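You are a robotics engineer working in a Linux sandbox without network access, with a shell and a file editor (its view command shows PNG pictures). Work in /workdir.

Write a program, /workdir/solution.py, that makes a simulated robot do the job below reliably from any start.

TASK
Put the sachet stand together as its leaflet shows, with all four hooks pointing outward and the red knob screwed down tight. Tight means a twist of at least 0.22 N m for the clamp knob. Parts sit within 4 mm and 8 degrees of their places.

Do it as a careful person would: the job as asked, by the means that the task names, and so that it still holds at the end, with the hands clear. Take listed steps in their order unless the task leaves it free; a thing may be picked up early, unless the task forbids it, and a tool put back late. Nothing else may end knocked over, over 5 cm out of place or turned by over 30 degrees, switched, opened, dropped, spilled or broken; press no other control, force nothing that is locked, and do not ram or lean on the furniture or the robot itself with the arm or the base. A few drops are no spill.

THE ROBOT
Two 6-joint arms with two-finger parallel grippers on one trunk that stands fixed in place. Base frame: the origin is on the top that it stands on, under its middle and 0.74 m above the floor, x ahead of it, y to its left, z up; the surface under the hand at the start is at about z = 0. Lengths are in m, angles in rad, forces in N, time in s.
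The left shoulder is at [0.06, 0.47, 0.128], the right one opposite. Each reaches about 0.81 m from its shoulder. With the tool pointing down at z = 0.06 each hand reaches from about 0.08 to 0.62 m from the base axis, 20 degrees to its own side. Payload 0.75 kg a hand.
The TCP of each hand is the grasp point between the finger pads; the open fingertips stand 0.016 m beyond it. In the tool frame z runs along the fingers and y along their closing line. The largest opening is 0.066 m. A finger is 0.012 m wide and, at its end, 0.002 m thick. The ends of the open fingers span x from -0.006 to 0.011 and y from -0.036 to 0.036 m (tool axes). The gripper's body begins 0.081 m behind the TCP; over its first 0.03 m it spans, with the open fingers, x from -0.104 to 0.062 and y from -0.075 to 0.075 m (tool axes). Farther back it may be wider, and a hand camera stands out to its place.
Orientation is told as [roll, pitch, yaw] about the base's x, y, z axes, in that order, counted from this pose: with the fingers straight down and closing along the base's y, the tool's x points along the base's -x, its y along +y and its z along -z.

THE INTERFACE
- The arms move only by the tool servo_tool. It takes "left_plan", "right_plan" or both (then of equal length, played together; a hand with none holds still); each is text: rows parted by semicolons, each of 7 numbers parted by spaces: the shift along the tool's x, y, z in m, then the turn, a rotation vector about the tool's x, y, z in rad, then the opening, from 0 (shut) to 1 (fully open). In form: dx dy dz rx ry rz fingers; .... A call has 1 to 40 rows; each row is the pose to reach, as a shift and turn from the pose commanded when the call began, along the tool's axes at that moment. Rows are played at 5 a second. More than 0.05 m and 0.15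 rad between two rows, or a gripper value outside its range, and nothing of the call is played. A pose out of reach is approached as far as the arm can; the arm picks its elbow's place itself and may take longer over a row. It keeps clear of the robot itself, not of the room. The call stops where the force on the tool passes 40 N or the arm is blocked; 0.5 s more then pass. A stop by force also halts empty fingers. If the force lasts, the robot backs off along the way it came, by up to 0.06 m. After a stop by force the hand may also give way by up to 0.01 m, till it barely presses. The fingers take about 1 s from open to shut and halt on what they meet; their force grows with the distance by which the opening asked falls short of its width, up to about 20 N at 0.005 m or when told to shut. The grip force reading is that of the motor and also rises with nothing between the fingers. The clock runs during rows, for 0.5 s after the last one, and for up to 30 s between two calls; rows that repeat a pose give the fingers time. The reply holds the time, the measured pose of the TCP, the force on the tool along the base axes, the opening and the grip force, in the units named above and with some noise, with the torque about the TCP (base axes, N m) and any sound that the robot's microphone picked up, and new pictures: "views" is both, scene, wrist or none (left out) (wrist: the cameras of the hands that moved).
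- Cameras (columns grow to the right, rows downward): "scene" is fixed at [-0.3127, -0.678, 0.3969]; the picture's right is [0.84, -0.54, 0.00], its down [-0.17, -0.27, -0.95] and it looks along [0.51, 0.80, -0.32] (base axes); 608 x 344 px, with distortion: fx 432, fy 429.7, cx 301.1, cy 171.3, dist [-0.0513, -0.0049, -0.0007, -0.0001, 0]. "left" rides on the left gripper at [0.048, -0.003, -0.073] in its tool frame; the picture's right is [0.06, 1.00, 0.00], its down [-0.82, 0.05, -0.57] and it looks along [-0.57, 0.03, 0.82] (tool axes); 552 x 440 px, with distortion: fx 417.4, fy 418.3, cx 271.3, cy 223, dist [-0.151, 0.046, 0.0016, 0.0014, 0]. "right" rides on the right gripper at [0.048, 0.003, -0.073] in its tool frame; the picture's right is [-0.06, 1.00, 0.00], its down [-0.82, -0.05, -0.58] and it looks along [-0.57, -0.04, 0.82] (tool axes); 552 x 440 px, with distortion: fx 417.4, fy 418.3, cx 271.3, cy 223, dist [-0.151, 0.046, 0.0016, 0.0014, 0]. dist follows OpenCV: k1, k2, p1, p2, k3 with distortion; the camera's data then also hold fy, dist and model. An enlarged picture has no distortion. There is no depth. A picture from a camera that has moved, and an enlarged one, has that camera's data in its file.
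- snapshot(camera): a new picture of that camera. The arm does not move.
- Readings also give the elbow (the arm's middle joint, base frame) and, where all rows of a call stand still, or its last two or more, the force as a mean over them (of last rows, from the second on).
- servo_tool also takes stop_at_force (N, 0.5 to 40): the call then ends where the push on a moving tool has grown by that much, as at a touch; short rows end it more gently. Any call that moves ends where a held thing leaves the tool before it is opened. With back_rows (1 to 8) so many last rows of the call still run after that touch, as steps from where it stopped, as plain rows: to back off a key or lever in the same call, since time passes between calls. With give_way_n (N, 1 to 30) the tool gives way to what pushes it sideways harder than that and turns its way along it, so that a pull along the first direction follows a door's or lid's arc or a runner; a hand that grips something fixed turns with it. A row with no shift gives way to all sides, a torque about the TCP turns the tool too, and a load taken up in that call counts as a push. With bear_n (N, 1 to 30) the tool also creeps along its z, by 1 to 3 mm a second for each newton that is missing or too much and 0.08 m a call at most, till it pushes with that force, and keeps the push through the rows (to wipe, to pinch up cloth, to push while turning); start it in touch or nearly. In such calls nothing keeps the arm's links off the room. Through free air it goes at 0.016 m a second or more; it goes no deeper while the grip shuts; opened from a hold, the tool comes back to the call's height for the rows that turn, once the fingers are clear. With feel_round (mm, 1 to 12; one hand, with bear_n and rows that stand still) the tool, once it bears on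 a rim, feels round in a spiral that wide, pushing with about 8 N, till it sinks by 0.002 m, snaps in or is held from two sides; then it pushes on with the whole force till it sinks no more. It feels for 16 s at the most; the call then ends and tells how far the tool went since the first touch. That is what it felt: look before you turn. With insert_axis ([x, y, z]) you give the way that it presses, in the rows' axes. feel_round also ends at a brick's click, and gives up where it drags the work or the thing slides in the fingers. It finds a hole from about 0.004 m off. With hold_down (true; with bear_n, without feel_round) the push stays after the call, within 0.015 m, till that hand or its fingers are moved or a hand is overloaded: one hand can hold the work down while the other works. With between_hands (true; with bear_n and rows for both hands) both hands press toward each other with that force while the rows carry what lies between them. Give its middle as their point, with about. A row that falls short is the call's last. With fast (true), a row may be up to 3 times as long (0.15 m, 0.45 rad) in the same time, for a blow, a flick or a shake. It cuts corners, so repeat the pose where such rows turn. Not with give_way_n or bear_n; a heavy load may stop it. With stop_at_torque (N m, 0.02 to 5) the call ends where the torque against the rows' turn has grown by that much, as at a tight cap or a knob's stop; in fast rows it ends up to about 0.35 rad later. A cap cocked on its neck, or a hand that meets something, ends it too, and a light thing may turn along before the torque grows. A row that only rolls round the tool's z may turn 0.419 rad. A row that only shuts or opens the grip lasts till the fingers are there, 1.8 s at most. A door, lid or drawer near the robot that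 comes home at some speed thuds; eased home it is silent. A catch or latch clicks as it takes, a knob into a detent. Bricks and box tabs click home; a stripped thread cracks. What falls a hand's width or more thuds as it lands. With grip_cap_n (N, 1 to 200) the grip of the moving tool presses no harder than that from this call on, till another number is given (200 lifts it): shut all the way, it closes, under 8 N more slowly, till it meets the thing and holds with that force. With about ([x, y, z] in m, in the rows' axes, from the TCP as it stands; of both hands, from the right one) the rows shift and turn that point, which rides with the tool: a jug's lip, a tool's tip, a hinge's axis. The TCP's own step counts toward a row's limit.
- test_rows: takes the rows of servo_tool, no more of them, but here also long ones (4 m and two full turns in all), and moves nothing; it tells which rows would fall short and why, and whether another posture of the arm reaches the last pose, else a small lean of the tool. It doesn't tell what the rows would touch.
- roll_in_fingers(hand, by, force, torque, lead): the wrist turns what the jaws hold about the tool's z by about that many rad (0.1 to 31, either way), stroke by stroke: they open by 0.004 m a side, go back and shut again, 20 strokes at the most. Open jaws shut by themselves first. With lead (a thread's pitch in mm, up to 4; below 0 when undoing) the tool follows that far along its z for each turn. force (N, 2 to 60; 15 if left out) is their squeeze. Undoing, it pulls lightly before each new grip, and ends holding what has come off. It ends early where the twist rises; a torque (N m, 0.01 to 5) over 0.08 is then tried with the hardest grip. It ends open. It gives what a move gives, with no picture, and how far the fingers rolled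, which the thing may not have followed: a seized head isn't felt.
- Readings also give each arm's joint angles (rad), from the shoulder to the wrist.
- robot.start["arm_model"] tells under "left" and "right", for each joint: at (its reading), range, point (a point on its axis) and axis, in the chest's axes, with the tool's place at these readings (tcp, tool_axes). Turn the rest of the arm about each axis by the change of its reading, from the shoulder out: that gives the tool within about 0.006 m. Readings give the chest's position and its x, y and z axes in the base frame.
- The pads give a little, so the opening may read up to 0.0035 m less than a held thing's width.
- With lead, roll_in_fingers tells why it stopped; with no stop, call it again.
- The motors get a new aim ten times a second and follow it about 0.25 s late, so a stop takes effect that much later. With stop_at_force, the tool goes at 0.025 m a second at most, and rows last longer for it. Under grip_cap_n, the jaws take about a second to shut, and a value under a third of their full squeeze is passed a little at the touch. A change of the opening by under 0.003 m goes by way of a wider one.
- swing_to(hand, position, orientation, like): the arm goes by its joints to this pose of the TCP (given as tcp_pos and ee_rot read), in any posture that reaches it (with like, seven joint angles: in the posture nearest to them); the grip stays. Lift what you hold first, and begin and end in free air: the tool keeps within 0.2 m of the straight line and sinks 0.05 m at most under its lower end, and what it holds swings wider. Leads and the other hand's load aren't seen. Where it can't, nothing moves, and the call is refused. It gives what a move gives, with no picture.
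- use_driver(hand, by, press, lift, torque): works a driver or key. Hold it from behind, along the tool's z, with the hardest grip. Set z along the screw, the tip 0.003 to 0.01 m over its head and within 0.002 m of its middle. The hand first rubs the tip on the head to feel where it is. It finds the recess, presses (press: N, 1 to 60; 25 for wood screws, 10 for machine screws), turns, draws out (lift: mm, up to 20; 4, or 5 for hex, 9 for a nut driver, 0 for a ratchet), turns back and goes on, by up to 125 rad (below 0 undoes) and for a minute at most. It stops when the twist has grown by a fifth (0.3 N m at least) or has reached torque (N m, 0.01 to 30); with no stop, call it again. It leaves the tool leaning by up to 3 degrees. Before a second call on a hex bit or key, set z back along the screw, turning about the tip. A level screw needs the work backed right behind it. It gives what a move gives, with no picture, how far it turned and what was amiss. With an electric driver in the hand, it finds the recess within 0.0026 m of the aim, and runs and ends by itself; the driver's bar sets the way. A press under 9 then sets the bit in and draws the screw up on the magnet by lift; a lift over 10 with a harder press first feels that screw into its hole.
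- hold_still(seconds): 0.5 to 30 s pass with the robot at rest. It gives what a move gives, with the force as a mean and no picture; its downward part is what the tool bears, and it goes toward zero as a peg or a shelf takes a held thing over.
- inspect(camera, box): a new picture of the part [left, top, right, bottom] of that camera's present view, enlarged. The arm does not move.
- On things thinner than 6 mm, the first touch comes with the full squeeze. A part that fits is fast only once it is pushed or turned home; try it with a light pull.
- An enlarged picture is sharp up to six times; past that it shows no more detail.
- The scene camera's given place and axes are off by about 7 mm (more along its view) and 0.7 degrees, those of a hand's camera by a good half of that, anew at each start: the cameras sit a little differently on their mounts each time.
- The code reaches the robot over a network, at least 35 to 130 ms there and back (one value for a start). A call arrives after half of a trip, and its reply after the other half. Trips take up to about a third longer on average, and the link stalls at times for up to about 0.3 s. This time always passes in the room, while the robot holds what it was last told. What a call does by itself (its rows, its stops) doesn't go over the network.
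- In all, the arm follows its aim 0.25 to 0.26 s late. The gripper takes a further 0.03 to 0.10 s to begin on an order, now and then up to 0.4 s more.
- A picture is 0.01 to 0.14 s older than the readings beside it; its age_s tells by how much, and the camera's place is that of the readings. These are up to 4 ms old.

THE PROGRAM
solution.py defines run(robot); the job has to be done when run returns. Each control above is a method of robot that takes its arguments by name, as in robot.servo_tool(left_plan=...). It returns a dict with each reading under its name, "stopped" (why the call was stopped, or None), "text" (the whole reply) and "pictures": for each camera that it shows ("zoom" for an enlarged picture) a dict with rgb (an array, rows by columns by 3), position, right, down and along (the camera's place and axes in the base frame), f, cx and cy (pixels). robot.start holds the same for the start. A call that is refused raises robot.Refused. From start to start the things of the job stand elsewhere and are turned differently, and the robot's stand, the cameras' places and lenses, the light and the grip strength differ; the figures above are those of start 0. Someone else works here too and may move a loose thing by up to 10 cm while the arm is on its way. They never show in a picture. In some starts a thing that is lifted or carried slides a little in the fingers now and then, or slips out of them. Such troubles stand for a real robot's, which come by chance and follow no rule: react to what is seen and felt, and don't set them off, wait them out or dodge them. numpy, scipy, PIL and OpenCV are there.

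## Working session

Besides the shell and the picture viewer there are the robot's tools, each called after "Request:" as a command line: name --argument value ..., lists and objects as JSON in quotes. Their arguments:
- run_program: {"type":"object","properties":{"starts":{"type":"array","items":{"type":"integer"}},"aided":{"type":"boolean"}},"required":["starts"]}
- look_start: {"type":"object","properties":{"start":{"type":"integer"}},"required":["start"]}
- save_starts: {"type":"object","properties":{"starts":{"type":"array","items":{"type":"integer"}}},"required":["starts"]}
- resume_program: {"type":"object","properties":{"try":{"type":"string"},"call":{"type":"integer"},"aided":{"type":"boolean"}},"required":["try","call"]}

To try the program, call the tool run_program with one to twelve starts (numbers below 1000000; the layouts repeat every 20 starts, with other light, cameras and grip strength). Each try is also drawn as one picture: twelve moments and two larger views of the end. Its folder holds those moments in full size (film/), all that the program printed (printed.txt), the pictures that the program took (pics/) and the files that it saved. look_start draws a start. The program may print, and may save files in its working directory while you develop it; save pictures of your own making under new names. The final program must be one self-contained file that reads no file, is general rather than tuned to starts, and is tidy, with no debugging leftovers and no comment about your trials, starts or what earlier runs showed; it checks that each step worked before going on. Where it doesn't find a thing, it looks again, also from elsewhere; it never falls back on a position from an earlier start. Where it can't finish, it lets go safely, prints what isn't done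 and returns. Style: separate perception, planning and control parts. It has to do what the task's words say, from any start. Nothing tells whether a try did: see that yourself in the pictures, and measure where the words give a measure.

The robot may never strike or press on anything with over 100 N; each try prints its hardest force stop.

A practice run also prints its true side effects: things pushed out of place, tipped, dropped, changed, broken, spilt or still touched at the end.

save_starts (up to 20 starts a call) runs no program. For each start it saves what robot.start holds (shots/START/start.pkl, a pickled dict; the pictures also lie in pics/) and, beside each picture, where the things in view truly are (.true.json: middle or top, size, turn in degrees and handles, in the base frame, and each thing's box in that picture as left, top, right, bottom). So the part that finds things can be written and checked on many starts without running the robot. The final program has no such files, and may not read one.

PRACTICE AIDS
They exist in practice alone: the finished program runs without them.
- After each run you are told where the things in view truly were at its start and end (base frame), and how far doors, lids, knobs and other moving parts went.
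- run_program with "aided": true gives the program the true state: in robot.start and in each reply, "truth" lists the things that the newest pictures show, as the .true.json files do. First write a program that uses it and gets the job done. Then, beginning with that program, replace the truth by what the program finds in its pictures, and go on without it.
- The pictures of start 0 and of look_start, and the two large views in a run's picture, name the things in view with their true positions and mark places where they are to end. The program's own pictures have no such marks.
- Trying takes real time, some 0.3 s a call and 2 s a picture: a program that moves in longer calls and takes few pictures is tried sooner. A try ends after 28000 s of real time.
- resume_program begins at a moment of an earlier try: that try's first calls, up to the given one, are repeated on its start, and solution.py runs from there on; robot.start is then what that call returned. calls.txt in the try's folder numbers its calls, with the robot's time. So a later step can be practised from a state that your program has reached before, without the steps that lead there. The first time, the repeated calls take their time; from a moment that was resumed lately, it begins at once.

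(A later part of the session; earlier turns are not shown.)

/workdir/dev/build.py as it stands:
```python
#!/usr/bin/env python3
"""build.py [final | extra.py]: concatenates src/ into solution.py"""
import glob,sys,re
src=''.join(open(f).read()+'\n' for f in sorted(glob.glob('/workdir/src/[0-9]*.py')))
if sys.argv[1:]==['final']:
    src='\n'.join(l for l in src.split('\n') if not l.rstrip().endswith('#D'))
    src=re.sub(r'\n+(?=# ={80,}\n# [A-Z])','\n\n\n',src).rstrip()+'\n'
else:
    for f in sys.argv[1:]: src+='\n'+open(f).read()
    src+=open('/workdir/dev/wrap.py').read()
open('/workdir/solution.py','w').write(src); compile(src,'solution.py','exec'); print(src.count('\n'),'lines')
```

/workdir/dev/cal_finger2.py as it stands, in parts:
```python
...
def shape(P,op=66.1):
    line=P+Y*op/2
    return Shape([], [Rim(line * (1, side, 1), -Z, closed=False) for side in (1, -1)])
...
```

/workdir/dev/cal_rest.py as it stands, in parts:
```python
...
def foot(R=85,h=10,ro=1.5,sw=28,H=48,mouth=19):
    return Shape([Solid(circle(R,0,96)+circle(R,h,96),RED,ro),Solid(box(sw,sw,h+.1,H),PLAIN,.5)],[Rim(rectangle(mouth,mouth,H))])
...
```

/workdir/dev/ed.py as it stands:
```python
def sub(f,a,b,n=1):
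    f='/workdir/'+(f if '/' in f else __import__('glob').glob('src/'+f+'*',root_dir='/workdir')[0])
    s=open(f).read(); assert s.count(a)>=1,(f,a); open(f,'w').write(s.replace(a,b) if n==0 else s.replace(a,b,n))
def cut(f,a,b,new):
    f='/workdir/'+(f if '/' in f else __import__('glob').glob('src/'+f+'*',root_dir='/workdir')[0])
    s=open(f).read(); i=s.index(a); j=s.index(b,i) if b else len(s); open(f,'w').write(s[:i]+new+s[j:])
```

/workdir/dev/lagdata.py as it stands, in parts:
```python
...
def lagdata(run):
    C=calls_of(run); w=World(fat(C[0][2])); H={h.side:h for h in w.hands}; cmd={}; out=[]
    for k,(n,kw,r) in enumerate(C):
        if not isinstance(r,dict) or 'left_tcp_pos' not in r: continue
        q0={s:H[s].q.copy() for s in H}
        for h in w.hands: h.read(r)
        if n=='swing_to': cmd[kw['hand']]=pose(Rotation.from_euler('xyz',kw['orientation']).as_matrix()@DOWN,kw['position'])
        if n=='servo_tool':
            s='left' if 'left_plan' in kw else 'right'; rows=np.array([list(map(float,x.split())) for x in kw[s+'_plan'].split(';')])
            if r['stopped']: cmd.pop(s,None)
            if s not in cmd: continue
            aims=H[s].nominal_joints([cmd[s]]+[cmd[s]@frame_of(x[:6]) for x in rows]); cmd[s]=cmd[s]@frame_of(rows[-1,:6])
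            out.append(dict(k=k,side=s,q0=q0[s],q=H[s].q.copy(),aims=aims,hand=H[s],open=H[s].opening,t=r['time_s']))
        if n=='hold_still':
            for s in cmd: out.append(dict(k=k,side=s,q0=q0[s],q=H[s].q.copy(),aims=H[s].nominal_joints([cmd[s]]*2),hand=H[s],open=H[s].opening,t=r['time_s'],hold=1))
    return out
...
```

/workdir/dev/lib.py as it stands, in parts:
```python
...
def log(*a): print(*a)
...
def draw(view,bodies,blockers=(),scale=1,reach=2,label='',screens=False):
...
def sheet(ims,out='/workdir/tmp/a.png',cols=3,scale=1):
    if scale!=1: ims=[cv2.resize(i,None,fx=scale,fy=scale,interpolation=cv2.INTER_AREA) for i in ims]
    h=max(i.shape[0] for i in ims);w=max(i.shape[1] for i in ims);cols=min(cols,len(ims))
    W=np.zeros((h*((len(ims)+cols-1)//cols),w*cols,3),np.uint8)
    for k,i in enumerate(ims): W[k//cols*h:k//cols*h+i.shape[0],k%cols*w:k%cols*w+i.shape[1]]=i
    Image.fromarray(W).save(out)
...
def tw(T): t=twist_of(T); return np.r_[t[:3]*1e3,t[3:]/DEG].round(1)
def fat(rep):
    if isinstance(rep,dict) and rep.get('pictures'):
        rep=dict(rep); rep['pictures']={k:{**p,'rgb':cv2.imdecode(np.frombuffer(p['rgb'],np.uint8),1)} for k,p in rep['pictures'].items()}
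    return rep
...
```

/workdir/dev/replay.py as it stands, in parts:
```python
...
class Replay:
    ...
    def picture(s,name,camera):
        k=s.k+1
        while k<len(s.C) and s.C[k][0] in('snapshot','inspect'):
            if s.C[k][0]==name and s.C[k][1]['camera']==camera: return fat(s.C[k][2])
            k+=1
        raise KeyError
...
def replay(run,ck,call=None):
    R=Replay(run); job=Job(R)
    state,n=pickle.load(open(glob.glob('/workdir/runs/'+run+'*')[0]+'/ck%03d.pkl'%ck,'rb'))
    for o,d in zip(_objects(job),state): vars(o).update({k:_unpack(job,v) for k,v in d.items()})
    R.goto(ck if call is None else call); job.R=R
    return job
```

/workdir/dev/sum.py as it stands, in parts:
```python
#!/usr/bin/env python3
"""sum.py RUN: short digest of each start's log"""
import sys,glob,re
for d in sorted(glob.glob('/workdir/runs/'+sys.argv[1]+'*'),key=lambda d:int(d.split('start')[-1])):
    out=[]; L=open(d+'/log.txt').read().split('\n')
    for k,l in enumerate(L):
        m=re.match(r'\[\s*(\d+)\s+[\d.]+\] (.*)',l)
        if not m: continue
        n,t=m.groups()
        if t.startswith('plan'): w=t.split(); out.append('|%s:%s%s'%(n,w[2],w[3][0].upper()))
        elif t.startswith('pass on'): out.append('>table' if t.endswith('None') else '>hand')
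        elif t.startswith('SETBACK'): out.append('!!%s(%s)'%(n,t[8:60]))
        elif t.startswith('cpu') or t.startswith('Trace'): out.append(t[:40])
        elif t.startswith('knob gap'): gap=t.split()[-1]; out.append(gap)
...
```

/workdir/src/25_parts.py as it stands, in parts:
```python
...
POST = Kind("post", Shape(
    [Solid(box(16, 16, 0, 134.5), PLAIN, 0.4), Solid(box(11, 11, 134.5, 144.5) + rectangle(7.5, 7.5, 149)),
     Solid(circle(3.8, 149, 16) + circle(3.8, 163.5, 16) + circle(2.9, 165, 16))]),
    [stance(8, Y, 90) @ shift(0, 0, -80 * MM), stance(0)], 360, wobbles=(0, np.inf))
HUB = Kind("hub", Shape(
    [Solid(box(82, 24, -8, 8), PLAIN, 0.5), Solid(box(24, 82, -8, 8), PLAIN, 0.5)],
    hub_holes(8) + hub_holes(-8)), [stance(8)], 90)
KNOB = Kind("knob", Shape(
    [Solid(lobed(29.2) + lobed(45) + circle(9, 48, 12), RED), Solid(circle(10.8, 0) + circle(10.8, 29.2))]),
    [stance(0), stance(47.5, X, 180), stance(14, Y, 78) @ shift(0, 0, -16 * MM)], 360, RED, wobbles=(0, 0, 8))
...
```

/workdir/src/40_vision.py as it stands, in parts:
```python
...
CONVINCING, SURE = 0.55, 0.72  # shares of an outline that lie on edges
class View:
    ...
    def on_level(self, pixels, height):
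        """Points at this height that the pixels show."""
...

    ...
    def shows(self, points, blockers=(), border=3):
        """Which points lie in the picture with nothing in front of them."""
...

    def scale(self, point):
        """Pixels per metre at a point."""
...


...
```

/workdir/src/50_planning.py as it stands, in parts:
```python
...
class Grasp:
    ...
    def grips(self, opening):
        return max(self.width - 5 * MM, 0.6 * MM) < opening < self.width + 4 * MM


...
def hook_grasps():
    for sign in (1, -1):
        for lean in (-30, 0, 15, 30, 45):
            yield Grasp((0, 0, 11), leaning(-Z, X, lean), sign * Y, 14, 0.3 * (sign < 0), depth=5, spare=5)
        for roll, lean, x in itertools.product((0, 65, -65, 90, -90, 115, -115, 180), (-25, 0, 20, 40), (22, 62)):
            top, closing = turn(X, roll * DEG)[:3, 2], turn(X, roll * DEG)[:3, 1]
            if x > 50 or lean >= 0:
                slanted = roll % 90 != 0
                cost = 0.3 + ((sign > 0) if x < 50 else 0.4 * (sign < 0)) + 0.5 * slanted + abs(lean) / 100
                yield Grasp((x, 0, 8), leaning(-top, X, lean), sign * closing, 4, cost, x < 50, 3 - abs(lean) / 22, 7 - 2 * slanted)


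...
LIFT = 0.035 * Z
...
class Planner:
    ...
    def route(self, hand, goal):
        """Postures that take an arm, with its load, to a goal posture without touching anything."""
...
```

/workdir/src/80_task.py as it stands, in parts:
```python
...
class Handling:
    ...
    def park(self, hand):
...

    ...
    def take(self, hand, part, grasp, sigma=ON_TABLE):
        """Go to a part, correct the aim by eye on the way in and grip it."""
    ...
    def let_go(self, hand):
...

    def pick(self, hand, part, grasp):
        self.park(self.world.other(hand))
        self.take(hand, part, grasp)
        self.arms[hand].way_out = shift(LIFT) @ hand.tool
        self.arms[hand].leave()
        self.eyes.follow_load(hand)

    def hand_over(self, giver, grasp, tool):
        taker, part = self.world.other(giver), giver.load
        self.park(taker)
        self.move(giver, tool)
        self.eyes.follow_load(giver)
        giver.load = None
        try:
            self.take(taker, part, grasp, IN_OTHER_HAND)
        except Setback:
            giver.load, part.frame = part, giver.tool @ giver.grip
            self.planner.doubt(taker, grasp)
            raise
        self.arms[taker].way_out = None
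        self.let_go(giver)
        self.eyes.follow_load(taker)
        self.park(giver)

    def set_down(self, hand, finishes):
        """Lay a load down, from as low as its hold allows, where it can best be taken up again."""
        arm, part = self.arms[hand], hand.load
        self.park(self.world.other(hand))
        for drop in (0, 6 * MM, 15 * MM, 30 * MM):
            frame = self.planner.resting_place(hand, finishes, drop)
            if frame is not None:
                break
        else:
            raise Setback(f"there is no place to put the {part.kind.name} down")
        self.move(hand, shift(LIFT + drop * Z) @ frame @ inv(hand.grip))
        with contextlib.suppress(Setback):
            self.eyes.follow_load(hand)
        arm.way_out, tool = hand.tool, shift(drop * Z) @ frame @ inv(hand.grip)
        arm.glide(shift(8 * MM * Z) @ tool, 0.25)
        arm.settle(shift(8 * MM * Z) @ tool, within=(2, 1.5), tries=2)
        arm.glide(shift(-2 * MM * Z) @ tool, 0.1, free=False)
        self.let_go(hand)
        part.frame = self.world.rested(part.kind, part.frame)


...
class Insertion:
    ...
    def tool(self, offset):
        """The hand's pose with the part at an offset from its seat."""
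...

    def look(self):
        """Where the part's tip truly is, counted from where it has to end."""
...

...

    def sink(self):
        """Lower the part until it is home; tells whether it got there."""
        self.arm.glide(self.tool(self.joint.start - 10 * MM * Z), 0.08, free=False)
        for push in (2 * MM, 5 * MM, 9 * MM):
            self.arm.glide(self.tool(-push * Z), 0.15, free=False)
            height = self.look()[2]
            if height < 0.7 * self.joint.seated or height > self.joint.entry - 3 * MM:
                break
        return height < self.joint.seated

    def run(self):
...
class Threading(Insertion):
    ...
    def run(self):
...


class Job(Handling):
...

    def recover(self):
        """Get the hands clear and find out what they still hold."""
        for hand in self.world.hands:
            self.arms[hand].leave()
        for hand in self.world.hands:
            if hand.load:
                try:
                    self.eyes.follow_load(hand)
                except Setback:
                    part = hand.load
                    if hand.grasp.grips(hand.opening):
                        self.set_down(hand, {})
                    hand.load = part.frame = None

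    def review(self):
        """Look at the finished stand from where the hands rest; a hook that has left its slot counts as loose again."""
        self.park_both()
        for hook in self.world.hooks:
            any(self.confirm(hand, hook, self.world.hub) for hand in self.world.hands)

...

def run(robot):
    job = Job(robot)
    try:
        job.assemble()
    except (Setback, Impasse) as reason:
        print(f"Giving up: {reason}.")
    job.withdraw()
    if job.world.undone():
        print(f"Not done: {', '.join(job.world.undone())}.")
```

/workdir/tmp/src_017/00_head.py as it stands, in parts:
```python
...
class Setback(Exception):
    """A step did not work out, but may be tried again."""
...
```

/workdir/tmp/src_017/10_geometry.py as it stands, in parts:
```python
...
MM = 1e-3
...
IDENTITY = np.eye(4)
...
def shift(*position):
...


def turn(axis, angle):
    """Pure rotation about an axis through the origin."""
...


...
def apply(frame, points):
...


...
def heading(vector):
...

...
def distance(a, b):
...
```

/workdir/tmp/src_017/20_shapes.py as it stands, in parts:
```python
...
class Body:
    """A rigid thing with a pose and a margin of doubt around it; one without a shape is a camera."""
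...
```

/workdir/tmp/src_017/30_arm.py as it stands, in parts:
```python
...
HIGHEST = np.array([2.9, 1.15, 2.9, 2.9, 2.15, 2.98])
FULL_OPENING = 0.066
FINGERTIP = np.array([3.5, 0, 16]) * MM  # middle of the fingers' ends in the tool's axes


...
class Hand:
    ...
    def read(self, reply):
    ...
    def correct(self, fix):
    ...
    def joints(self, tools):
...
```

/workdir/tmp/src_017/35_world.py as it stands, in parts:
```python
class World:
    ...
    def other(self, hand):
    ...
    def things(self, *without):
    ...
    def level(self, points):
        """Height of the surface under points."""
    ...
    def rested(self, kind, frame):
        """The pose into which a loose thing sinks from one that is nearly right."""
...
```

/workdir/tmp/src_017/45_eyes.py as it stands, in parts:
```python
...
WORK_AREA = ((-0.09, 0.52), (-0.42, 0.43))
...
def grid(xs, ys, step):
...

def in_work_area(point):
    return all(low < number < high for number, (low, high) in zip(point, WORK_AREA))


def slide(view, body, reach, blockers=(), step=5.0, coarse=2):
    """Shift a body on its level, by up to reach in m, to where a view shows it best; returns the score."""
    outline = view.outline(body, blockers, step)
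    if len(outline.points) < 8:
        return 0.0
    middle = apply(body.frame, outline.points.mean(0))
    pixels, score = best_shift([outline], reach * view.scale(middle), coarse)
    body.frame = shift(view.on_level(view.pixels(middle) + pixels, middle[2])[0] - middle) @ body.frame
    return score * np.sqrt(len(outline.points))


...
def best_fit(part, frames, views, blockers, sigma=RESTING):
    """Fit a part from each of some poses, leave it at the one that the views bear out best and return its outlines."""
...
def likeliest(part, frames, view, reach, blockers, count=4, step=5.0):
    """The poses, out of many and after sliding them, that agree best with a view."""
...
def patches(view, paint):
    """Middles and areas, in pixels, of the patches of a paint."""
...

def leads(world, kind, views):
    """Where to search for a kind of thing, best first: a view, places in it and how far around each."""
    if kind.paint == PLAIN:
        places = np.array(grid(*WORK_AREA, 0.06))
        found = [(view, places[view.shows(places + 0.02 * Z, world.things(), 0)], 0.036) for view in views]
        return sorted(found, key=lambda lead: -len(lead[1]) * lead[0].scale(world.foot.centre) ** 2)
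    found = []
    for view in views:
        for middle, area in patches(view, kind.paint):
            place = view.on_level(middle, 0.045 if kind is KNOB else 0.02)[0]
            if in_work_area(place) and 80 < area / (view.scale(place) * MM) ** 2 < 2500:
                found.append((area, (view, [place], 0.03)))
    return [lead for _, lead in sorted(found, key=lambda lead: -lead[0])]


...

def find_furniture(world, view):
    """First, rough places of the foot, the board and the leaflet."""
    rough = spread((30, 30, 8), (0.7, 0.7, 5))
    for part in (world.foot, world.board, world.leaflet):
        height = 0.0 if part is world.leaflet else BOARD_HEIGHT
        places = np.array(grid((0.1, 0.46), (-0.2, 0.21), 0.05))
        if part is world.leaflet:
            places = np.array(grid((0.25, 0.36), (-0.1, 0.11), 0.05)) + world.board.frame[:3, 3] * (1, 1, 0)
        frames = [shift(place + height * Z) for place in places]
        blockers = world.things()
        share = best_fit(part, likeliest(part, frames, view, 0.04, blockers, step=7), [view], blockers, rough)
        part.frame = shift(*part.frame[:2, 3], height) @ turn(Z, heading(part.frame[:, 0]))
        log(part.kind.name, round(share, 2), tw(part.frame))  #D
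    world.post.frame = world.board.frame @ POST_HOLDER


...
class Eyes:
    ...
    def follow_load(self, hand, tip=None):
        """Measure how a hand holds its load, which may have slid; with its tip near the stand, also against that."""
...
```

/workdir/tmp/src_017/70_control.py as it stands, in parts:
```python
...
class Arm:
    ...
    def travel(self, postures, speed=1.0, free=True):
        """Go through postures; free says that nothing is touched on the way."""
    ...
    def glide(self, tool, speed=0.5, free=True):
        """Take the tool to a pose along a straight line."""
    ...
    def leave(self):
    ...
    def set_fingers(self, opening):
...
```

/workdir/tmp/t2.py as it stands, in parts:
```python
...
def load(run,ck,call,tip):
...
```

View /workdir/tmp/a.png

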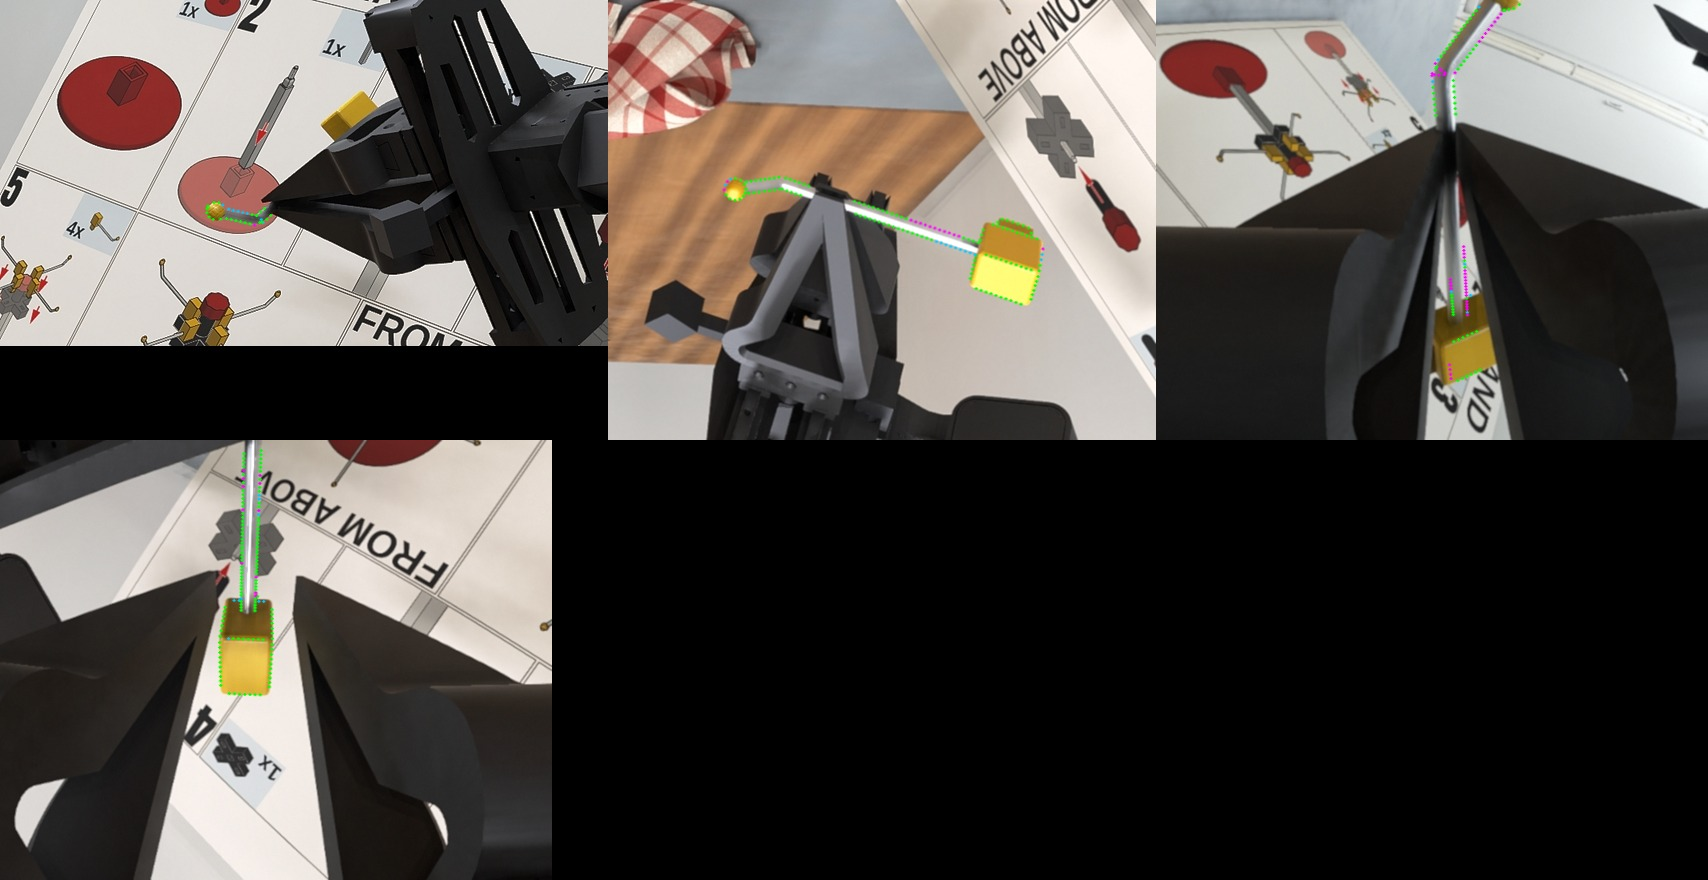

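```bash
cd /workdir && cp -r src tmp/src_018 && cat > tmp/e1.py <<'EOF'
exec(open('dev/ed.py').read())
sub('50','(-25, 0, 20, 40), (22, 62))','(-25, 0, 20, 40), (24, 62))')
sub('25','''    [stance(8, Y, 90) @ shift(0, 0, -80 * MM), stance(0)], 360, wobbles=(0, np.inf))''',
'''    [stance(8, Y, 90), stance(0)], 360, wobbles=(0, 5))''')
sub('30','''FULL_OPENING = 0.066
''','''FULL_OPENING = 0.066
EMPTY_OPENING = 0.6 * MM  # shut fingers that read less hold nothing
''')
sub('50','max(self.width - 5 * MM, 0.6 * MM) <','max(self.width - 5 * MM, EMPTY_OPENING) <')
cut('45','def in_work_area','def slide','''def in_work_area(points):
    """Whether any of the points lies where the job's parts may be."""
    low, high = np.transpose(WORK_AREA)
    points = np.atleast_2d(points)[:, :2]
    return ((low < points) & (points < high)).all(1).any()


''')
cut('45','def leads','def find_furniture','''def long_edges(view):
    """Both ends of each long, straight edge in a view, if it lies just above the board."""
    lines = cv2.createLineSegmentDetector().detect(cv2.cvtColor(view.rgb, cv2.COLOR_RGB2GRAY))[0]
    for pixels in () if lines is None else lines.reshape(-1, 2, 2):
        ends = view.on_level(pixels, 0.02)
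        if np.linalg.norm(pixels[1] - pixels[0]) > 25 and np.linalg.norm(ends[1] - ends[0]) > 0.04:
            yield ends


def leads(world, kind, views):
    """Where to search for a kind of thing, best first: a view, places in it with headings, and how far around each."""
    yaws, found = np.arange(0, kind.period, 6.5 * MM / kind.shape.radius), []
    places = np.array(grid(*WORK_AREA, 0.06))
    known = [Body(body.shape, body.frame, 2 * MM) for body in world.things(world.board)]
    for view in views:
        shown = places[view.shows(places + 0.02 * Z, world.things(), 0)]
        merit = len(shown) * view.scale(world.foot.centre) ** 2
        if kind is HUB:
            found.append((merit, view, list(itertools.product(shown, yaws)), 0.036))
        elif kind is POST:
            edges = [ends for ends in long_edges(view) if in_work_area(ends) and view.shows(ends.mean(0), known)[0]]
            found.append((merit, view, [(a, heading(b - a)) for ends in edges for a, b in (ends, ends[::-1])], 0.05))
        else:
            for middle, area in patches(view, kind.paint):
                place = view.on_level(middle, 0.045 if kind is KNOB else 0.02)[0]
                if (in_work_area(place) and 80 < area / (view.scale(place) * MM) ** 2 < 2500
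                        and view.shows(view.on_level(middle, 0.0), known, 0)[0]):
                    found.append((area, view, list(itertools.product([place], yaws)), 0.03))
    return [lead[1:] for lead in sorted(found, key=lambda lead: -lead[0]) if lead[2]]


def search(world, part, new_views, views, least=CONVINCING):
    """Find a loose part anywhere in the new views; returns the share of its outline that all the views bear out.

    The part's pose is None where no find has a share above least.
    """
    kind, part.frame = part.kind, None
    blockers, best = world.things(), (least, None)
    for view, spots, reach in leads(world, kind, new_views):
        frames = [shift(*place[:2], world.level(place)) @ turn(Z, yaw) @ stance
                  for place, yaw in spots for stance in kind.stances]
        frames = likeliest(part, frames, view, reach, blockers, 12)
        frames[3:] = likeliest(part, [world.rested(kind, frame) for frame in frames], view, 0.015, blockers)
        share = best_fit(part, frames, views, blockers)
        if share > 0.35:
            share = best_fit(part, [part.frame, world.rested(kind, part.frame)], views, blockers)
        log("search", kind.name, len(spots), round(share, 2), tw(part.frame))  #D
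        known = any(distance(part.frame, body.frame) < 0.01 for body in blockers)
        if share > best[0] and in_work_area(apply(part.frame, kind.shape.points)) and not known:
            best = share, part.frame
        part.frame = None
        if best[0] > SURE:
            break
    part.frame = best[1]
    return best[0]


''')
cut('80','    def pick(','    def hand_over','''    def pick(self, hand, part, grasp):
        """Take a part up; if it does not come along as it should, leave it where it was."""
        self.park(self.world.other(hand))
        self.take(hand, part, grasp)
        arm, rest = self.arms[hand], part.frame
        try:
            arm.way_out = shift(LIFT) @ hand.tool
            arm.leave()
            self.eyes.follow_load(hand)
            shortfall = LIFT[2] + rest[2, 3] - part.frame[2, 3]
            if shortfall > 6 * MM:
                arm.glide(shift(shortfall * Z) @ hand.tool, 0.3)
        except Setback:
            if grasp.grips(hand.opening):
                arm.glide(shift(rest[:3, 3] - part.frame[:3, 3]) @ hand.tool, 0.15, free=False)
            self.let_go(hand)
            part.frame = rest
            raise

    def sees_load(self, hand):
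        try:
            self.eyes.follow_load(hand)
        except Setback:
            return False
        return True

''')
sub('80','for drop in (0, 6 * MM, 15 * MM, 30 * MM):','for drop in np.array([0, 6, 15, 30, 60]) * MM:')
sub('80','''        with contextlib.suppress(Setback):
            self.eyes.follow_load(hand)
''','''        self.sees_load(hand)
''')
cut('80','    def recover(','    def review','''    def recover(self):
        """Get the hands clear and find out what they still hold; what is held in an unknown way is put down."""
        for hand in self.world.hands:
            self.arms[hand].leave()
        for hand in self.world.hands:
            part = hand.load
            if part and not self.sees_load(hand):
                if hand.opening > EMPTY_OPENING:
                    with contextlib.suppress(Setback):
                        self.arms[hand].glide(shift(LIFT) @ hand.tool, 0.3)
                    if self.sees_load(hand):
                        continue
                    self.set_down(hand, {})
                hand.load = part.frame = None

''')
cut('80','    def sink(','    def run','''    def sink(self):
        """Lower the part, first just into its seat, then until it is home; tells whether it got there."""
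        for aim, speed in ((self.joint.entry - 4.5 * MM, 0.08), (-2 * MM, 0.15), (-5 * MM, 0.15), (-9 * MM, 0.15)):
            self.arm.glide(self.tool(aim * Z), speed, free=False)
            height = self.look()[2]
            if height < 0.7 * self.joint.seated or height > self.joint.entry - 1.5 * MM:
                break
        return height < self.joint.seated

''')
cut('80','def run(robot)',None,'') if False else None
EOF
cat dev/ed.py; python3 tmp/e1.py && python3 dev/build.py && cat dev/lib.py && cat tmp/t1.py && cat dev/truth.py | head -30; tail -5 runs/018_start6/log.txt | cut -c1-200; grep -n "CHECK\|SETBACK" runs/018_start6/log.txt
```

```text
def sub(f,a,b,n=1):
    f='/workdir/'+(f if '/' in f else __import__('glob').glob('src/'+f+'*',root_dir='/workdir')[0])
    s=open(f).read(); assert s.count(a)>=1,(f,a); open(f,'w').write(s.replace(a,b) if n==0 else s.replace(a,b,n))
def cut(f,a,b,new):
    f='/workdir/'+(f if '/' in f else __import__('glob').glob('src/'+f+'*',root_dir='/workdir')[0])
    s=open(f).read(); i=s.index(a); j=s.index(b,i) if b else len(s); open(f,'w').write(s[:i]+new+s[j:])
2324 lines
import glob,pickle,sys,os,json,time
os.environ.setdefault('OPENBLAS_NUM_THREADS','1')
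for _f in sorted(glob.glob('/workdir/src/[0-9]*.py')): exec(compile(open(_f).read(),_f,'exec'))
np.set_printoptions(precision=3,suppress=True,linewidth=190)
from PIL import Image
def log(*a): print(*a)
campose=camera_frame
def draw(view,bodies,blockers=(),scale=1,reach=2,label='',screens=False):
    im=cv2.resize(view.rgb,None,fx=scale,fy=scale,interpolation=cv2.INTER_CUBIC)
    if screens:
        m=cv2.resize(view.unscreened(),None,fx=scale,fy=scale,interpolation=0); im[m==0]=im[m==0]*.7+np.array([0,0,76])
    for b in bodies:
        if b.frame is None: continue
        o=Outline(view,b,[*view.screens,*blockers],4).match(reach)
        if not len(o.pixels): continue
        e=np.abs(o.misfit()[0])
        for p,t,ee in zip(o.pixels,o.trust,e):
            c=(0,255,0) if t>.5 and ee<1 else (0,200,255) if t>.3 and ee<2 else (255,0,255)
            cv2.circle(im,tuple((((p+.5)*scale-.5)*8).astype(int)),8 if scale>1 else 6,c,-1,cv2.LINE_AA,3)
    cv2.putText(im,label,(4,14),0,.5,(255,0,255),1,cv2.LINE_AA)
    return im
def sheet(ims,out='/workdir/tmp/a.png',cols=3,scale=1):
    if scale!=1: ims=[cv2.resize(i,None,fx=scale,fy=scale,interpolation=cv2.INTER_AREA) for i in ims]
    h=max(i.shape[0] for i in ims);w=max(i.shape[1] for i in ims);cols=min(cols,len(ims))
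    W=np.zeros((h*((len(ims)+cols-1)//cols),w*cols,3),np.uint8)
    for k,i in enumerate(ims): W[k//cols*h:k//cols*h+i.shape[0],k%cols*w:k%cols*w+i.shape[1]]=i
    Image.fromarray(W).save(out)
def gname(g): return '[%d,%d,%d|%.1f,%.1f,%.1f|x%+.1f]'%(*(apply(g.frame,FINGERTIP)*1e3).round(),*g.frame[:3,2],g.frame[0,0])
def tw(T): t=twist_of(T); return np.r_[t[:3]*1e3,t[3:]/DEG].round(1)
def fat(rep):
    if isinstance(rep,dict) and rep.get('pictures'):
        rep=dict(rep); rep['pictures']={k:{**p,'rgb':cv2.imdecode(np.frombuffer(p['rgb'],np.uint8),1)} for k,p in rep['pictures'].items()}
    return rep
def calls_of(run): return pickle.load(open(run+'/calls.pkl','rb'))
def shot(*a): pass
def checkpoint(*a): pass
exec(open('/workdir/dev/replay.py').read())
def prep(run,ck,call):
    job=replay(run,ck,call); w=job.world
    h=replay(run,41).world.foot.frame; m=h@inv(w.foot.frame)
    for p in w.stand(): p.frame=m@p.frame
    job.R.goto(call); R=job.R
    return job,w,w.hands[R.C[R.k+2][1]['camera']=='right']
def seat(run,ck,call,name,k=None):
    job,w,hand=prep(run,ck,call)
    part=getattr(w,name) if k is None else w.hooks[k]; parent={'post':w.foot,'hub':w.post,'knob':w.hub,'hook':w.hub}[name]
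    for x in w.hands: x.load=None
    t=time.time(); print('==',run,call,name,hand.side)
    try: job.eyes.follow_seated(hand,part,parent,JOINTS[part.kind].entry)
    except Setback as e: print('SETBACK',e)
    print('   t %.1f'%(time.time()-t))
if __name__=='__main__':
    seat('016_start2',128,128,'hub'); seat('016_start2',170,170,'hub'); seat('016_start2',341,341,'knob')
    seat('016_start4',86,86,'post'); seat('016_start4',217,217,'hub')
#!/usr/bin/env python3
"""truth.py RUN [names]: prints the changes of the true places over an aided run"""
import pickle,sys,glob,numpy as np
C=pickle.load(open(glob.glob('/workdir/runs/'+sys.argv[1]+'*')[0]+'/calls.pkl','rb')); last={}
for k,(n,kw,r) in enumerate(C):
    if not isinstance(r,dict) or not r.get('truth'): continue
    T=r['truth']; T=T['things'] if isinstance(T,dict) else T
    for t in T:
        key=t.get('id',t['name'])
        if sys.argv[2:] and not any(s in t['name'] for s in sys.argv[2:]): continue
        v=np.r_[np.array(t['centre'])*1e3,t['yaw'],t.get('tilt',0)]
        L=last.setdefault(key,[])
        if not any(np.abs(v-u).max()<1.5 for u in L[-6:]) : L.append(v); print(k,'%.0f'%r.get('time_s',0),key,v.round(1))
[116 684.5] search post 0.24 [ 406.4 -152.5   15.3  121.4   11.  -124.2]
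[116 684.5] search post 0.25 [ 191.  -467.7    7.9  -96.5   47.4  102.8]
[116 684.5] search post 0.26 [186.3  94.8   7.6 -78.6  57.4  76.7]
[116 684.5] CHECKPOINT step
[116 684.5] cpu 3126 s, pictures 49
31:[ 41  89.7] CHECKPOINT step
40:[ 58 138.9] SETBACK the post has left the hand
41:[ 58 138.9] CHECKPOINT step
64:[ 63 142.9] SETBACK the left arm stopped: stopped in row 8 (left hand): the force on the tool passed its limit at 40 N (the readings are from after the stop); the commanded pose is now the measured one
65:[ 63 142.9] CHECKPOINT step
106:[116 684.5] CHECKPOINT step
```

```bash
cd /workdir && python3 dev/truth.py 018_start6 post | tail -3 && cat > tmp/t4.py <<'EOF'
exec(open('/workdir/dev/replay.py').read())
job=replay('018_start6',65); R=job.R; w=job.world; views=[]
for k,(n,kw,r) in enumerate(R.C):
    if 65<k<117 and n=='snapshot':
        for h in w.hands: h.read(last)
        R.snapshot=lambda camera: fat(r)
        hand={'scene':None,'left':w.hands[0],'right':w.hands[1]}[kw['camera']]
        for h in w.hands: h.load=None; h.correct(IDENTITY)
        views.append(job.eyes.view(hand))
    if isinstance(r,dict) and 'left_tcp_pos' in r: last=r
print(len(views))
t=time.time(); print(search(w,w.post,views,views), time.time()-t)
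sheet([draw(v,[w.post],w.things()) for v in views],cols=4,scale=.7)
EOF
python3 tmp/t4.py
```

```text
63 143 square post [401. 231.  98. -81.   1.]
65 146 square post [240. 304. 209. -29.  24.]
66 148 square post [246. 421.  19.   6. 100.]Traceback (most recent call last):
  File "/workdir/tmp/t4.py", line 2, in <module>
    job=replay('018_start6',65); R=job.R; w=job.world; views=[]
  File "<string>", line 39, in replay
FileNotFoundError: [Errno 2] No such file or directory: '/workdir/runs/018_start6/ck065.pkl'
```

```bash
cd /workdir && ls runs/018_start6/*.pkl; sed -i "s/replay('018_start6',65)/replay('018_start6',63)/" tmp/t4.py; python3 tmp/t4.py
```

```text
runs/018_start6/calls.pkl
runs/018_start6/ck041.pkl
runs/018_start6/ck058.pkl
runs/018_start6/ck063.pkl
runs/018_start6/ck116.pkl
15
search post 22 0.56 [193.7  82.5   9.8  75.3  59.4 -40.8]
search post 26 0.53 [520.3 -12.1  16.5  58.5  88.2 -76.5]
search post 32 0.34 [ 213.4 -113.5   15.8  -81.7   57.5   70.7]
search post 30 0.53 [193.8  74.5  10.9  68.1  73.6 -53.4]
search post 32 0.37 [177.2 158.1   5.8  56.9  77.2 -65.4]
search post 28 0.53 [535.4 -86.9  10.6 -69.   77.1  94. ]
search post 58 0.3 [ 235.5 -181.8   18.4   -3.4   90.3   14.6]
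search post 50 0.3 [ 234.4 -182.1   18.3   -3.6   90.2   14.4]
search post 50 0.3 [ 426.9  365.7    8.3  124.1   20.4 -125. ]
search post 46 0.31 [ 233.3 -178.9   20.    -4.6   89.9   12.7]
search post 16 0.32 [537.8   5.3  12.7 -68.7  76.4  91.1]
search post 48 0.64 [251.6 348.9   7.8 -71.6  70.7  75.9]
search post 24 0.28 [ 240.4 -183.3   17.8  -14.6   89.2    2.9]
search post 44 0.3 [ 185.  -459.9    7.4  -97.7   44.3  103.8]
search post 60 0.22 [144.4 312.1   7.7  63.3  69.2 -62. ]
0.6358254758788527 56.18414664268494
```

```bash
cd /workdir && cat > tmp/exp_drop.py <<'EOF'

_dropped = collections.Counter(); _move = Handling.move
def _dropping_move(self, hand, tool):
    if hand.load and _dropped[hand.load.kind] < 1:
        _dropped[hand.load.kind] += 1
        arm = self.arms[hand]; arm.leave(); hand.correct(IDENTITY)
        line = np.vstack([np.linspace(a, b, 10) for a, b in itertools.pairwise([hand.q, *self.planner.route(hand, hand.joints(tool))])])
        k = int(len(line) * np.random.default_rng(int(abs(hand.q[0]) * 1e6)).uniform(0.25, 0.8))
        arm.travel(list(line[1:k + 1]), 0.6)
        log("DROP", hand.load.kind.name, tw(hand.load.frame))
        arm.set_fingers(hand.grasp.opening + 0.01); arm.set_fingers(0)
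        raise Setback("dropped on purpose")
    _move(self, hand, tool)
Handling.move = _dropping_move
EOF
python3 dev/build.py tmp/exp_drop.py && python3 dev/mock.py 3 10
```

```text
2339 lines
3 | post L 0.7 | hub L 0.5 | knob R 1.4 | hook L 8.1 | hook R 7.3 | hook R 5.9 | hook R 3.4  cpu 76 motion 279
10 | post L 0.7 | hub L 0.7 | knob L 6.5 >table | knob R 0.2 | hook R 6.1 | hook R 4.1 | hook R 3.4 | hook R 1.9  cpu 32 motion 264
```

Request:
run_program --starts '[3,4,10,11]' --aided true

```text
start 3: the program ran to its end; ended at 540 s after 211 calls; force stops 0; side effects: none; picture: runs/019_start3/film.png
truly, at the start (base frame, m): stand foot middle [0.264, -0.035, 0.033], turned -90.0 degrees; square post middle [0.394, 0.095, 0.092], turned -90.0 degrees; cross hub middle [0.197, 0.169, 0.017], turned -162.0 degrees; display hook middle [0.213, -0.283, 0.011], turned 104.0 degrees; display hook middle [0.127, -0.142, 0.007], turned 84.0 degrees; display hook middle [0.369, -0.265, 0.016], turned -60.0 degrees; display hook middle [0.406, -0.05, 0.016], turned 17.0 degrees; clamp knob middle [0.409, 0.001, 0.033], turned 175.0 degrees; stand kit board middle [0.309, -0.035, 0.017], turned -90.0 degrees; stand leaflet middle [0.585, -0.017, 0.133], turned -89.0 degrees; yellow duster middle [0.364, 0.435, 0.014]; red dishcloth middle [0.398, -0.514, 0.019]
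truly, at the end (base frame, m): stand foot middle [0.264, -0.035, 0.033], turned -90.0 degrees; square post middle [0.263, 0.053, 0.04], turned -179.0 degrees; cross hub middle [0.197, 0.169, 0.017], turned -162.0 degrees; display hook middle [0.213, -0.283, 0.011], turned 104.0 degrees; display hook middle [0.127, -0.142, 0.007], turned 84.0 degrees; display hook middle [0.369, -0.265, 0.016], turned -60.0 degrees; display hook middle [0.406, -0.05, 0.016], turned 17.0 degrees; clamp knob middle [0.409, 0.001, 0.033], turned 175.0 degrees; yellow duster middle [0.364, 0.435, 0.014]; red dishcloth middle [0.398, -0.514, 0.019]; stand kit board middle [0.309, -0.035, 0.017], turned -90.0 degrees
Not done: post not in place, hub not in place, knob not in place, hook not in place, hook not in place, hook not in place, hook not in place, knob not tight.

start 4: the program ran to its end; ended at 1591 s after 915 calls; force stops 0; side effects: none; picture: runs/019_start4/film.png
truly, at the start (base frame, m): stand foot middle [0.264, -0.035, 0.033], turned -90.0 degrees; square post middle [0.394, 0.095, 0.092], turned -90.0 degrees; cross hub middle [0.182, 0.174, 0.017], turned -75.0 degrees; display hook middle [0.325, -0.151, 0.016], turned -163.0 degrees; display hook middle [0.084, -0.174, 0.007], turned 178.0 degrees; display hook middle [0.345, -0.279, 0.016], turned -167.0 degrees; display hook middle [0.375, -0.069, 0.016], turned -96.0 degrees; clamp knob middle [0.431, -0.134, 0.033], turned 74.0 degrees; stand kit board middle [0.309, -0.035, 0.017], turned -90.0 degrees; stand leaflet middle [0.575, -0.048, 0.133], turned -91.0 degrees; red dishcloth middle [0.398, -0.514, 0.019]; yellow duster middle [0.365, 0.435, 0.014]
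truly, at the end (base frame, m): stand foot middle [0.264, -0.035, 0.033], turned -90.0 degrees; square post middle [0.264, -0.035, 0.108], turned -92.0 degrees; cross hub middle [0.264, -0.035, 0.168], turned 175.0 degrees; display hook middle [0.271, 0.036, 0.18], turned 84.0 degrees; display hook middle [0.335, -0.041, 0.18], turned -5.0 degrees; display hook middle [0.192, -0.028, 0.18], turned 175.0 degrees; display hook middle [0.258, -0.106, 0.18], turned -95.0 degrees; clamp knob middle [0.264, -0.035, 0.199], turned 135.0 degrees; yellow duster middle [0.365, 0.435, 0.014]; red dishcloth middle [0.398, -0.514, 0.019]; stand kit board middle [0.309, -0.035, 0.017], turned -90.0 degrees

start 10: the program ran to its end; ended at 812 s after 505 calls; force stops 0; side effects: none; picture: runs/019_start10/film.png
truly, at the start (base frame, m): stand foot middle [0.269, -0.068, 0.033], turned 0.0 degrees; square post middle [0.394, 0.095, 0.092], turned -90.0 degrees; cross hub middle [0.22, 0.195, 0.017], turned 81.0 degrees; display hook middle [0.271, -0.259, 0.016], turned -111.0 degrees; display hook middle [0.091, -0.211, 0.007], turned -129.0 degrees; display hook middle [0.334, -0.218, 0.029], turned -90.0 degrees; display hook middle [0.439, -0.136, 0.019], turned -135.0 degrees; clamp knob middle [0.428, 0.201, 0.033], turned 100.0 degrees; stand kit board middle [0.309, -0.035, 0.017], turned -90.0 degrees; stand leaflet middle [0.579, -0.035, 0.133], turned -90.0 degrees; red dishcloth middle [0.398, -0.514, 0.019]; yellow duster middle [0.365, 0.435, 0.014]
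truly, at the end (base frame, m): stand foot middle [0.269, -0.068, 0.033], turned 0.0 degrees; square post middle [0.269, -0.068, 0.108], turned -90.0 degrees; cross hub middle [0.27, -0.068, 0.168], turned -180.0 degrees; display hook middle [0.271, -0.259, 0.016], turned -111.0 degrees; display hook middle [0.091, -0.211, 0.007], turned -129.0 degrees; display hook middle [0.334, -0.218, 0.029], turned -90.0 degrees; display hook middle [0.439, -0.136, 0.019], turned -136.0 degrees; clamp knob middle [0.463, 0.157, 0.026], turned 29.0 degrees; yellow duster middle [0.365, 0.435, 0.014]; red dishcloth middle [0.398, -0.514, 0.019]; stand kit board middle [0.309, -0.035, 0.017], turned -90.0 degrees
Giving up: a part cannot be found.
Not done: knob not in place, hook not in place, hook not in place, hook not in place, hook not in place, knob not tight.

start 11: the program ran to its end; ended at 235 s after 87 calls; force stops 0; side effects: none; picture: runs/019_start11/film.png
truly, at the start (base frame, m): stand foot middle [0.263, -0.033, 0.033], turned -90.0 degrees; square post middle [0.393, 0.097, 0.092], turned -90.0 degrees; cross hub middle [0.233, 0.235, 0.014], turned 152.0 degrees; display hook middle [0.305, 0.129, 0.016], turned -147.0 degrees; display hook middle [0.417, -0.181, 0.016], turned -99.0 degrees; display hook middle [0.31, -0.253, 0.016], turned -84.0 degrees; display hook middle [0.193, -0.246, 0.016], turned 114.0 degrees; clamp knob middle [0.426, -0.043, 0.033], turned 98.0 degrees; stand kit board middle [0.308, -0.033, 0.017], turned -90.0 degrees; stand leaflet middle [0.579, -0.035, 0.133], turned -90.0 degrees; red dishcloth middle [0.398, -0.514, 0.019]; yellow duster middle [0.365, 0.435, 0.014]
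truly, at the end (base frame, m): stand foot middle [0.263, -0.033, 0.033], turned -90.0 degrees; square post middle [0.267, 0.065, 0.027], turned 176.0 degrees; cross hub middle [0.233, 0.235, 0.014], turned 152.0 degrees; display hook middle [0.305, 0.135, 0.014], turned -162.0 degrees; display hook middle [0.417, -0.181, 0.016], turned -99.0 degrees; display hook middle [0.31, -0.253, 0.016], turned -84.0 degrees; display hook middle [0.193, -0.246, 0.016], turned 114.0 degrees; clamp knob middle [0.426, -0.042, 0.033], turned 98.0 degrees; yellow duster middle [0.365, 0.435, 0.014]; red dishcloth middle [0.398, -0.514, 0.019]; stand kit board middle [0.308, -0.033, 0.017], turned -90.0 degrees
Not done: post not in place, hub not in place, knob not in place, hook not in place, hook not in place, hook not in place, hook not in place, knob not tight.
```

```bash
cd /workdir; python3 dev/sum.py 019; grep -v "study\|fix" runs/019_start3/log.txt | sed -n '28,75p' | cut -c1-160; python3 dev/truth.py 019_start3 post | tail -5
```

```text
019_start3 |41:postL !!63(dropped on purpose) !!96(no hand can take the post to its place) !!96(no hand can take the post to its place) |96:postR !!100(the post is not where it was) |109:postR !!113(the post is not where it was) |122:postL !!126(the post is not where it was) |135:postR !!139(the post is not where it was) |179:postL !!183(the post is not where it was) !!211(no hand can take the post to its place) !!211(no hand can take the post to its place) !!211(no hand can take the post to its place) !!211(no hand can take the post to its place) !!211(no hand can take the post to its place) !!211(no hand can take the post to its place) !!211(no hand can take the post to its place) !!211(no hand can take the post to its place) !!211(no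 hand can take the post to its place) !!211(no hand can take the post to its place) !!211(no hand can take the post to its place) !!211(no hand can take the post to its place) !!211(no hand can take the post to its place) !!211(no hand can take the post to its place) !!211(no hand can take the post to its place) !!211(no hand can take the post to its place) !!211 Not done: post not in place, hub not in place, knob not in place, hook not in place, hook not in place, hook not in place, hook not in place, knob not tight.
019_start4 |41:postL !!63(dropped on purpose) |81:postL !!102(the left arm stopped: stopped in row 8 (left hand): ) |121:postL !!125(the post is not where it was) |131:postL |206:hubL !!223(the hub has left the hand) |223:hubL !!241(dropped on purpose) |259:hubL !!277(the hub has left the hand) |277:hubL |321:knobR !!346(dropped on purpose) |363:knobR >table |386:knobL >hand 6.5 5.4 4.3 3.2 2.3 1.1 tw(0.24 0.43) -0.0 |552:hookR !!573(dropped on purpose) |591:hookR !!605(the fingers missed the hook) |606:hookR !!610(the hook is not where it was) |616:hookR >hand |717:hookR |783:hookR !!787(the hook is not where it was) |788:hookR |852:hookR cpu 603 s, pictures 353 
019_start10 |41:postL !!59(dropped on purpose) |97:postL !!233(the post does not go home) |285:hubL !!302(the hub has left the hand) |302:hubL !!320(dropped on purpose) |338:hubL |382:knobL >table !!403(dropped on purpose) cpu 327 s, pictures 223 Giving up: a part cannot be found.
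Not done: knob not in place, hook not in place, hook not in place, hook not in place, hook not in place, knob not tight.
019_start11 |41:postL !!63(dropped on purpose) !!81(no hand can take the post to its place) !!81(no hand can take the post to its place) !!81(no hand can take the post to its place) !!81(no hand can take the post to its place) |81:postR !!85(the post is not where it was) !!86(no hand can take the post to its place) !!86(no hand can take the post to its place) !!86(no hand can take the post to its place) !!86(no hand can take the post to its place) !!86(no hand can take the post to its place) !!86(no hand can take the post to its place) !!86(no hand can take the post to its place) !!86(no hand can take the post to its place) !!86(no hand can take the post to its place) !!86(no hand can take the post to its place) !!86(no hand can take the post to its place) !!86(no hand can take the post to its place) !!86(no hand can take the post to its place) !!86(no hand can take the post to its place) !!86(no hand can take the post to its place) !!86(no hand can take the post to its place) !!86(no hand can take the post to its place) !!86(no hand can take the post to its place) !!86(no hand can take the post Not done: post not in place, hub not in place, knob not in place, hook not in place, hook not in place, hook not in place, hook not in place, knob not tight.
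[ 41  86.1] search hub 539 0.25 [ -58.7 -404.4    8.6    0.2   -1.1    8.6]
[ 41  86.1] search hub 869 0.94 [200.2 170.7  17.7  -0.3   0.3  18.5]
[ 41  86.1] CHECKPOINT step
[ 41  86.1] plan 0.7 post left [2,0,109|0.3,-0.0,-0.9|x+0.9] goal 3
[ 45 122.0] follow post [ 1.7  0.2  0.4  0.1 -0.8  0.3]
[ 49 128.9]    settled left [-0.3 -0.9  1.  -4.6  1.7  2.3]
[ 51 130.0] follow post [-1.9 -0.   0.7  0.1  0.7  0.3]
[ 53 133.4]    settled left [ 0.1 -0.2  0.3 -1.7 -1.7 -0.6]
[ 54 134.8] closed left 15.2 16.0
[ 59 137.6] load post [ 0.4 -0.1 -0.2  0.3 -0.1 -0.4]
[ 59 137.6] CHECKPOINT step
[ 61 153.7] DROP post [266.8 -37.3 105.8  -1.5  -3.5 -89.4]
[ 63 156.7] SETBACK dropped on purpose
[ 63 156.7] CHECKPOINT step
[ 81 180.2] search post 40 0.49 [ 474.  -242.2   14.3  -61.3   77.2   84.3]
[ 81 180.2] search post 44 0.57 [475.7  62.3   7.3 -76.5  65.6  56.5]
[ 81 180.2] search post 52 0.32 [152.7  41.4  14.3 -77.4  57.1  56.9]
[ 83 180.2] search post 32 0.52 [475.4  46.    7.8 -76.3  58.1  57.9]
[ 83 180.2] search post 24 0.48 [285.  228.4   7.9  -0.6  90.    0.3]
[ 86 194.0] search post 54 0.43 [163.9 214.5  13.9   1.1  90.2   1.6]
[ 89 194.0] search post 22 0.4 [ 155.4  442.4    8.8   93.1   47.4 -101. ]
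[ 89 194.0] search post 44 0.56 [459.3 207.4  16.2  70.6  66.3 -66.1]
[ 89 194.0] search post 18 0.44 [163.9 212.1   9.2  -0.4  90.3   0.1]
[ 92 209.4] search post 30 0.56 [474.8 175.1   5.4  62.4  77.  -76.5]
[ 95 209.4] search post 24 0.61 [476.8 -37.9   8.8  66.8  71.7 -69.8]
[ 95 209.4] search post 30 0.35 [445.3 -10.   17.7 -63.5  78.6  77.9]
[ 95 209.4] search post 24 0.58 [471.   27.7  15.  -56.4  86.9  86.6]
[ 96 224.3] CHECKPOINT step
[ 96 224.3] SETBACK no hand can take the post to its place
[ 96 224.3] CHECKPOINT step
[ 96 224.3] SETBACK no hand can take the post to its place
[ 96 224.3] CHECKPOINT step
[ 96 224.3] plan 1.7 post right [5,0,114|0.9,-0.0,-0.4|x+0.4] goal 1
[100 236.1] follow post [0. 0. 0. 0. 0. 0.]
[100 236.1] search post 40 0.55 [ 457.9 -101.    16.8   68.1   74.2  -71.7]
[100 236.1] SETBACK the post is not where it was
[100 236.1] CHECKPOINT step
[106 244.6] search post 42 0.48 [ 472.9 -246.    16.4  -67.    66.4   76.8]
[106 244.6] search post 46 0.69 [473.5 199.    7.4  74.8  60.6 -58. ]
[106 244.6] search post 52 0.42 [172.6 128.4  13.8  68.   71.1 -70.9]
[109 244.6] search post 24 0.65 [477.6 -40.   10.   68.9  69.5 -62.7]
[109 244.6] search post 30 0.39 [457.2 113.7   9.3  70.3  66.6 -65.2]
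[109 244.6] search post 22 0.58 [498.2 192.9   8.6  73.8  63.7 -57.8]
[109 244.6] CHECKPOINT step
[109 244.6] plan 2.2 post right [5,0,114|0.9,0.0,-0.4|x-0.4] goal 1
[113 271.1] follow post [0. 0. 0. 0. 0. 0.]
[113 271.1] search post 16 0.5 [ 474.8 -223.6   14.7  -61.9   77.5   80.1]
[113 271.1] SETBACK the post is not where it was
0 0 square post [394.  95.  92. -90.   0.]
55 136 square post [393.  94. 125. -90.   0.]
60 148 square post [322.   4. 194.  86.  35.]
61 154 square post [261. -35. 187. 180.   4.]
62 155 square post [ 263.   53.   40. -179.  109.]
```

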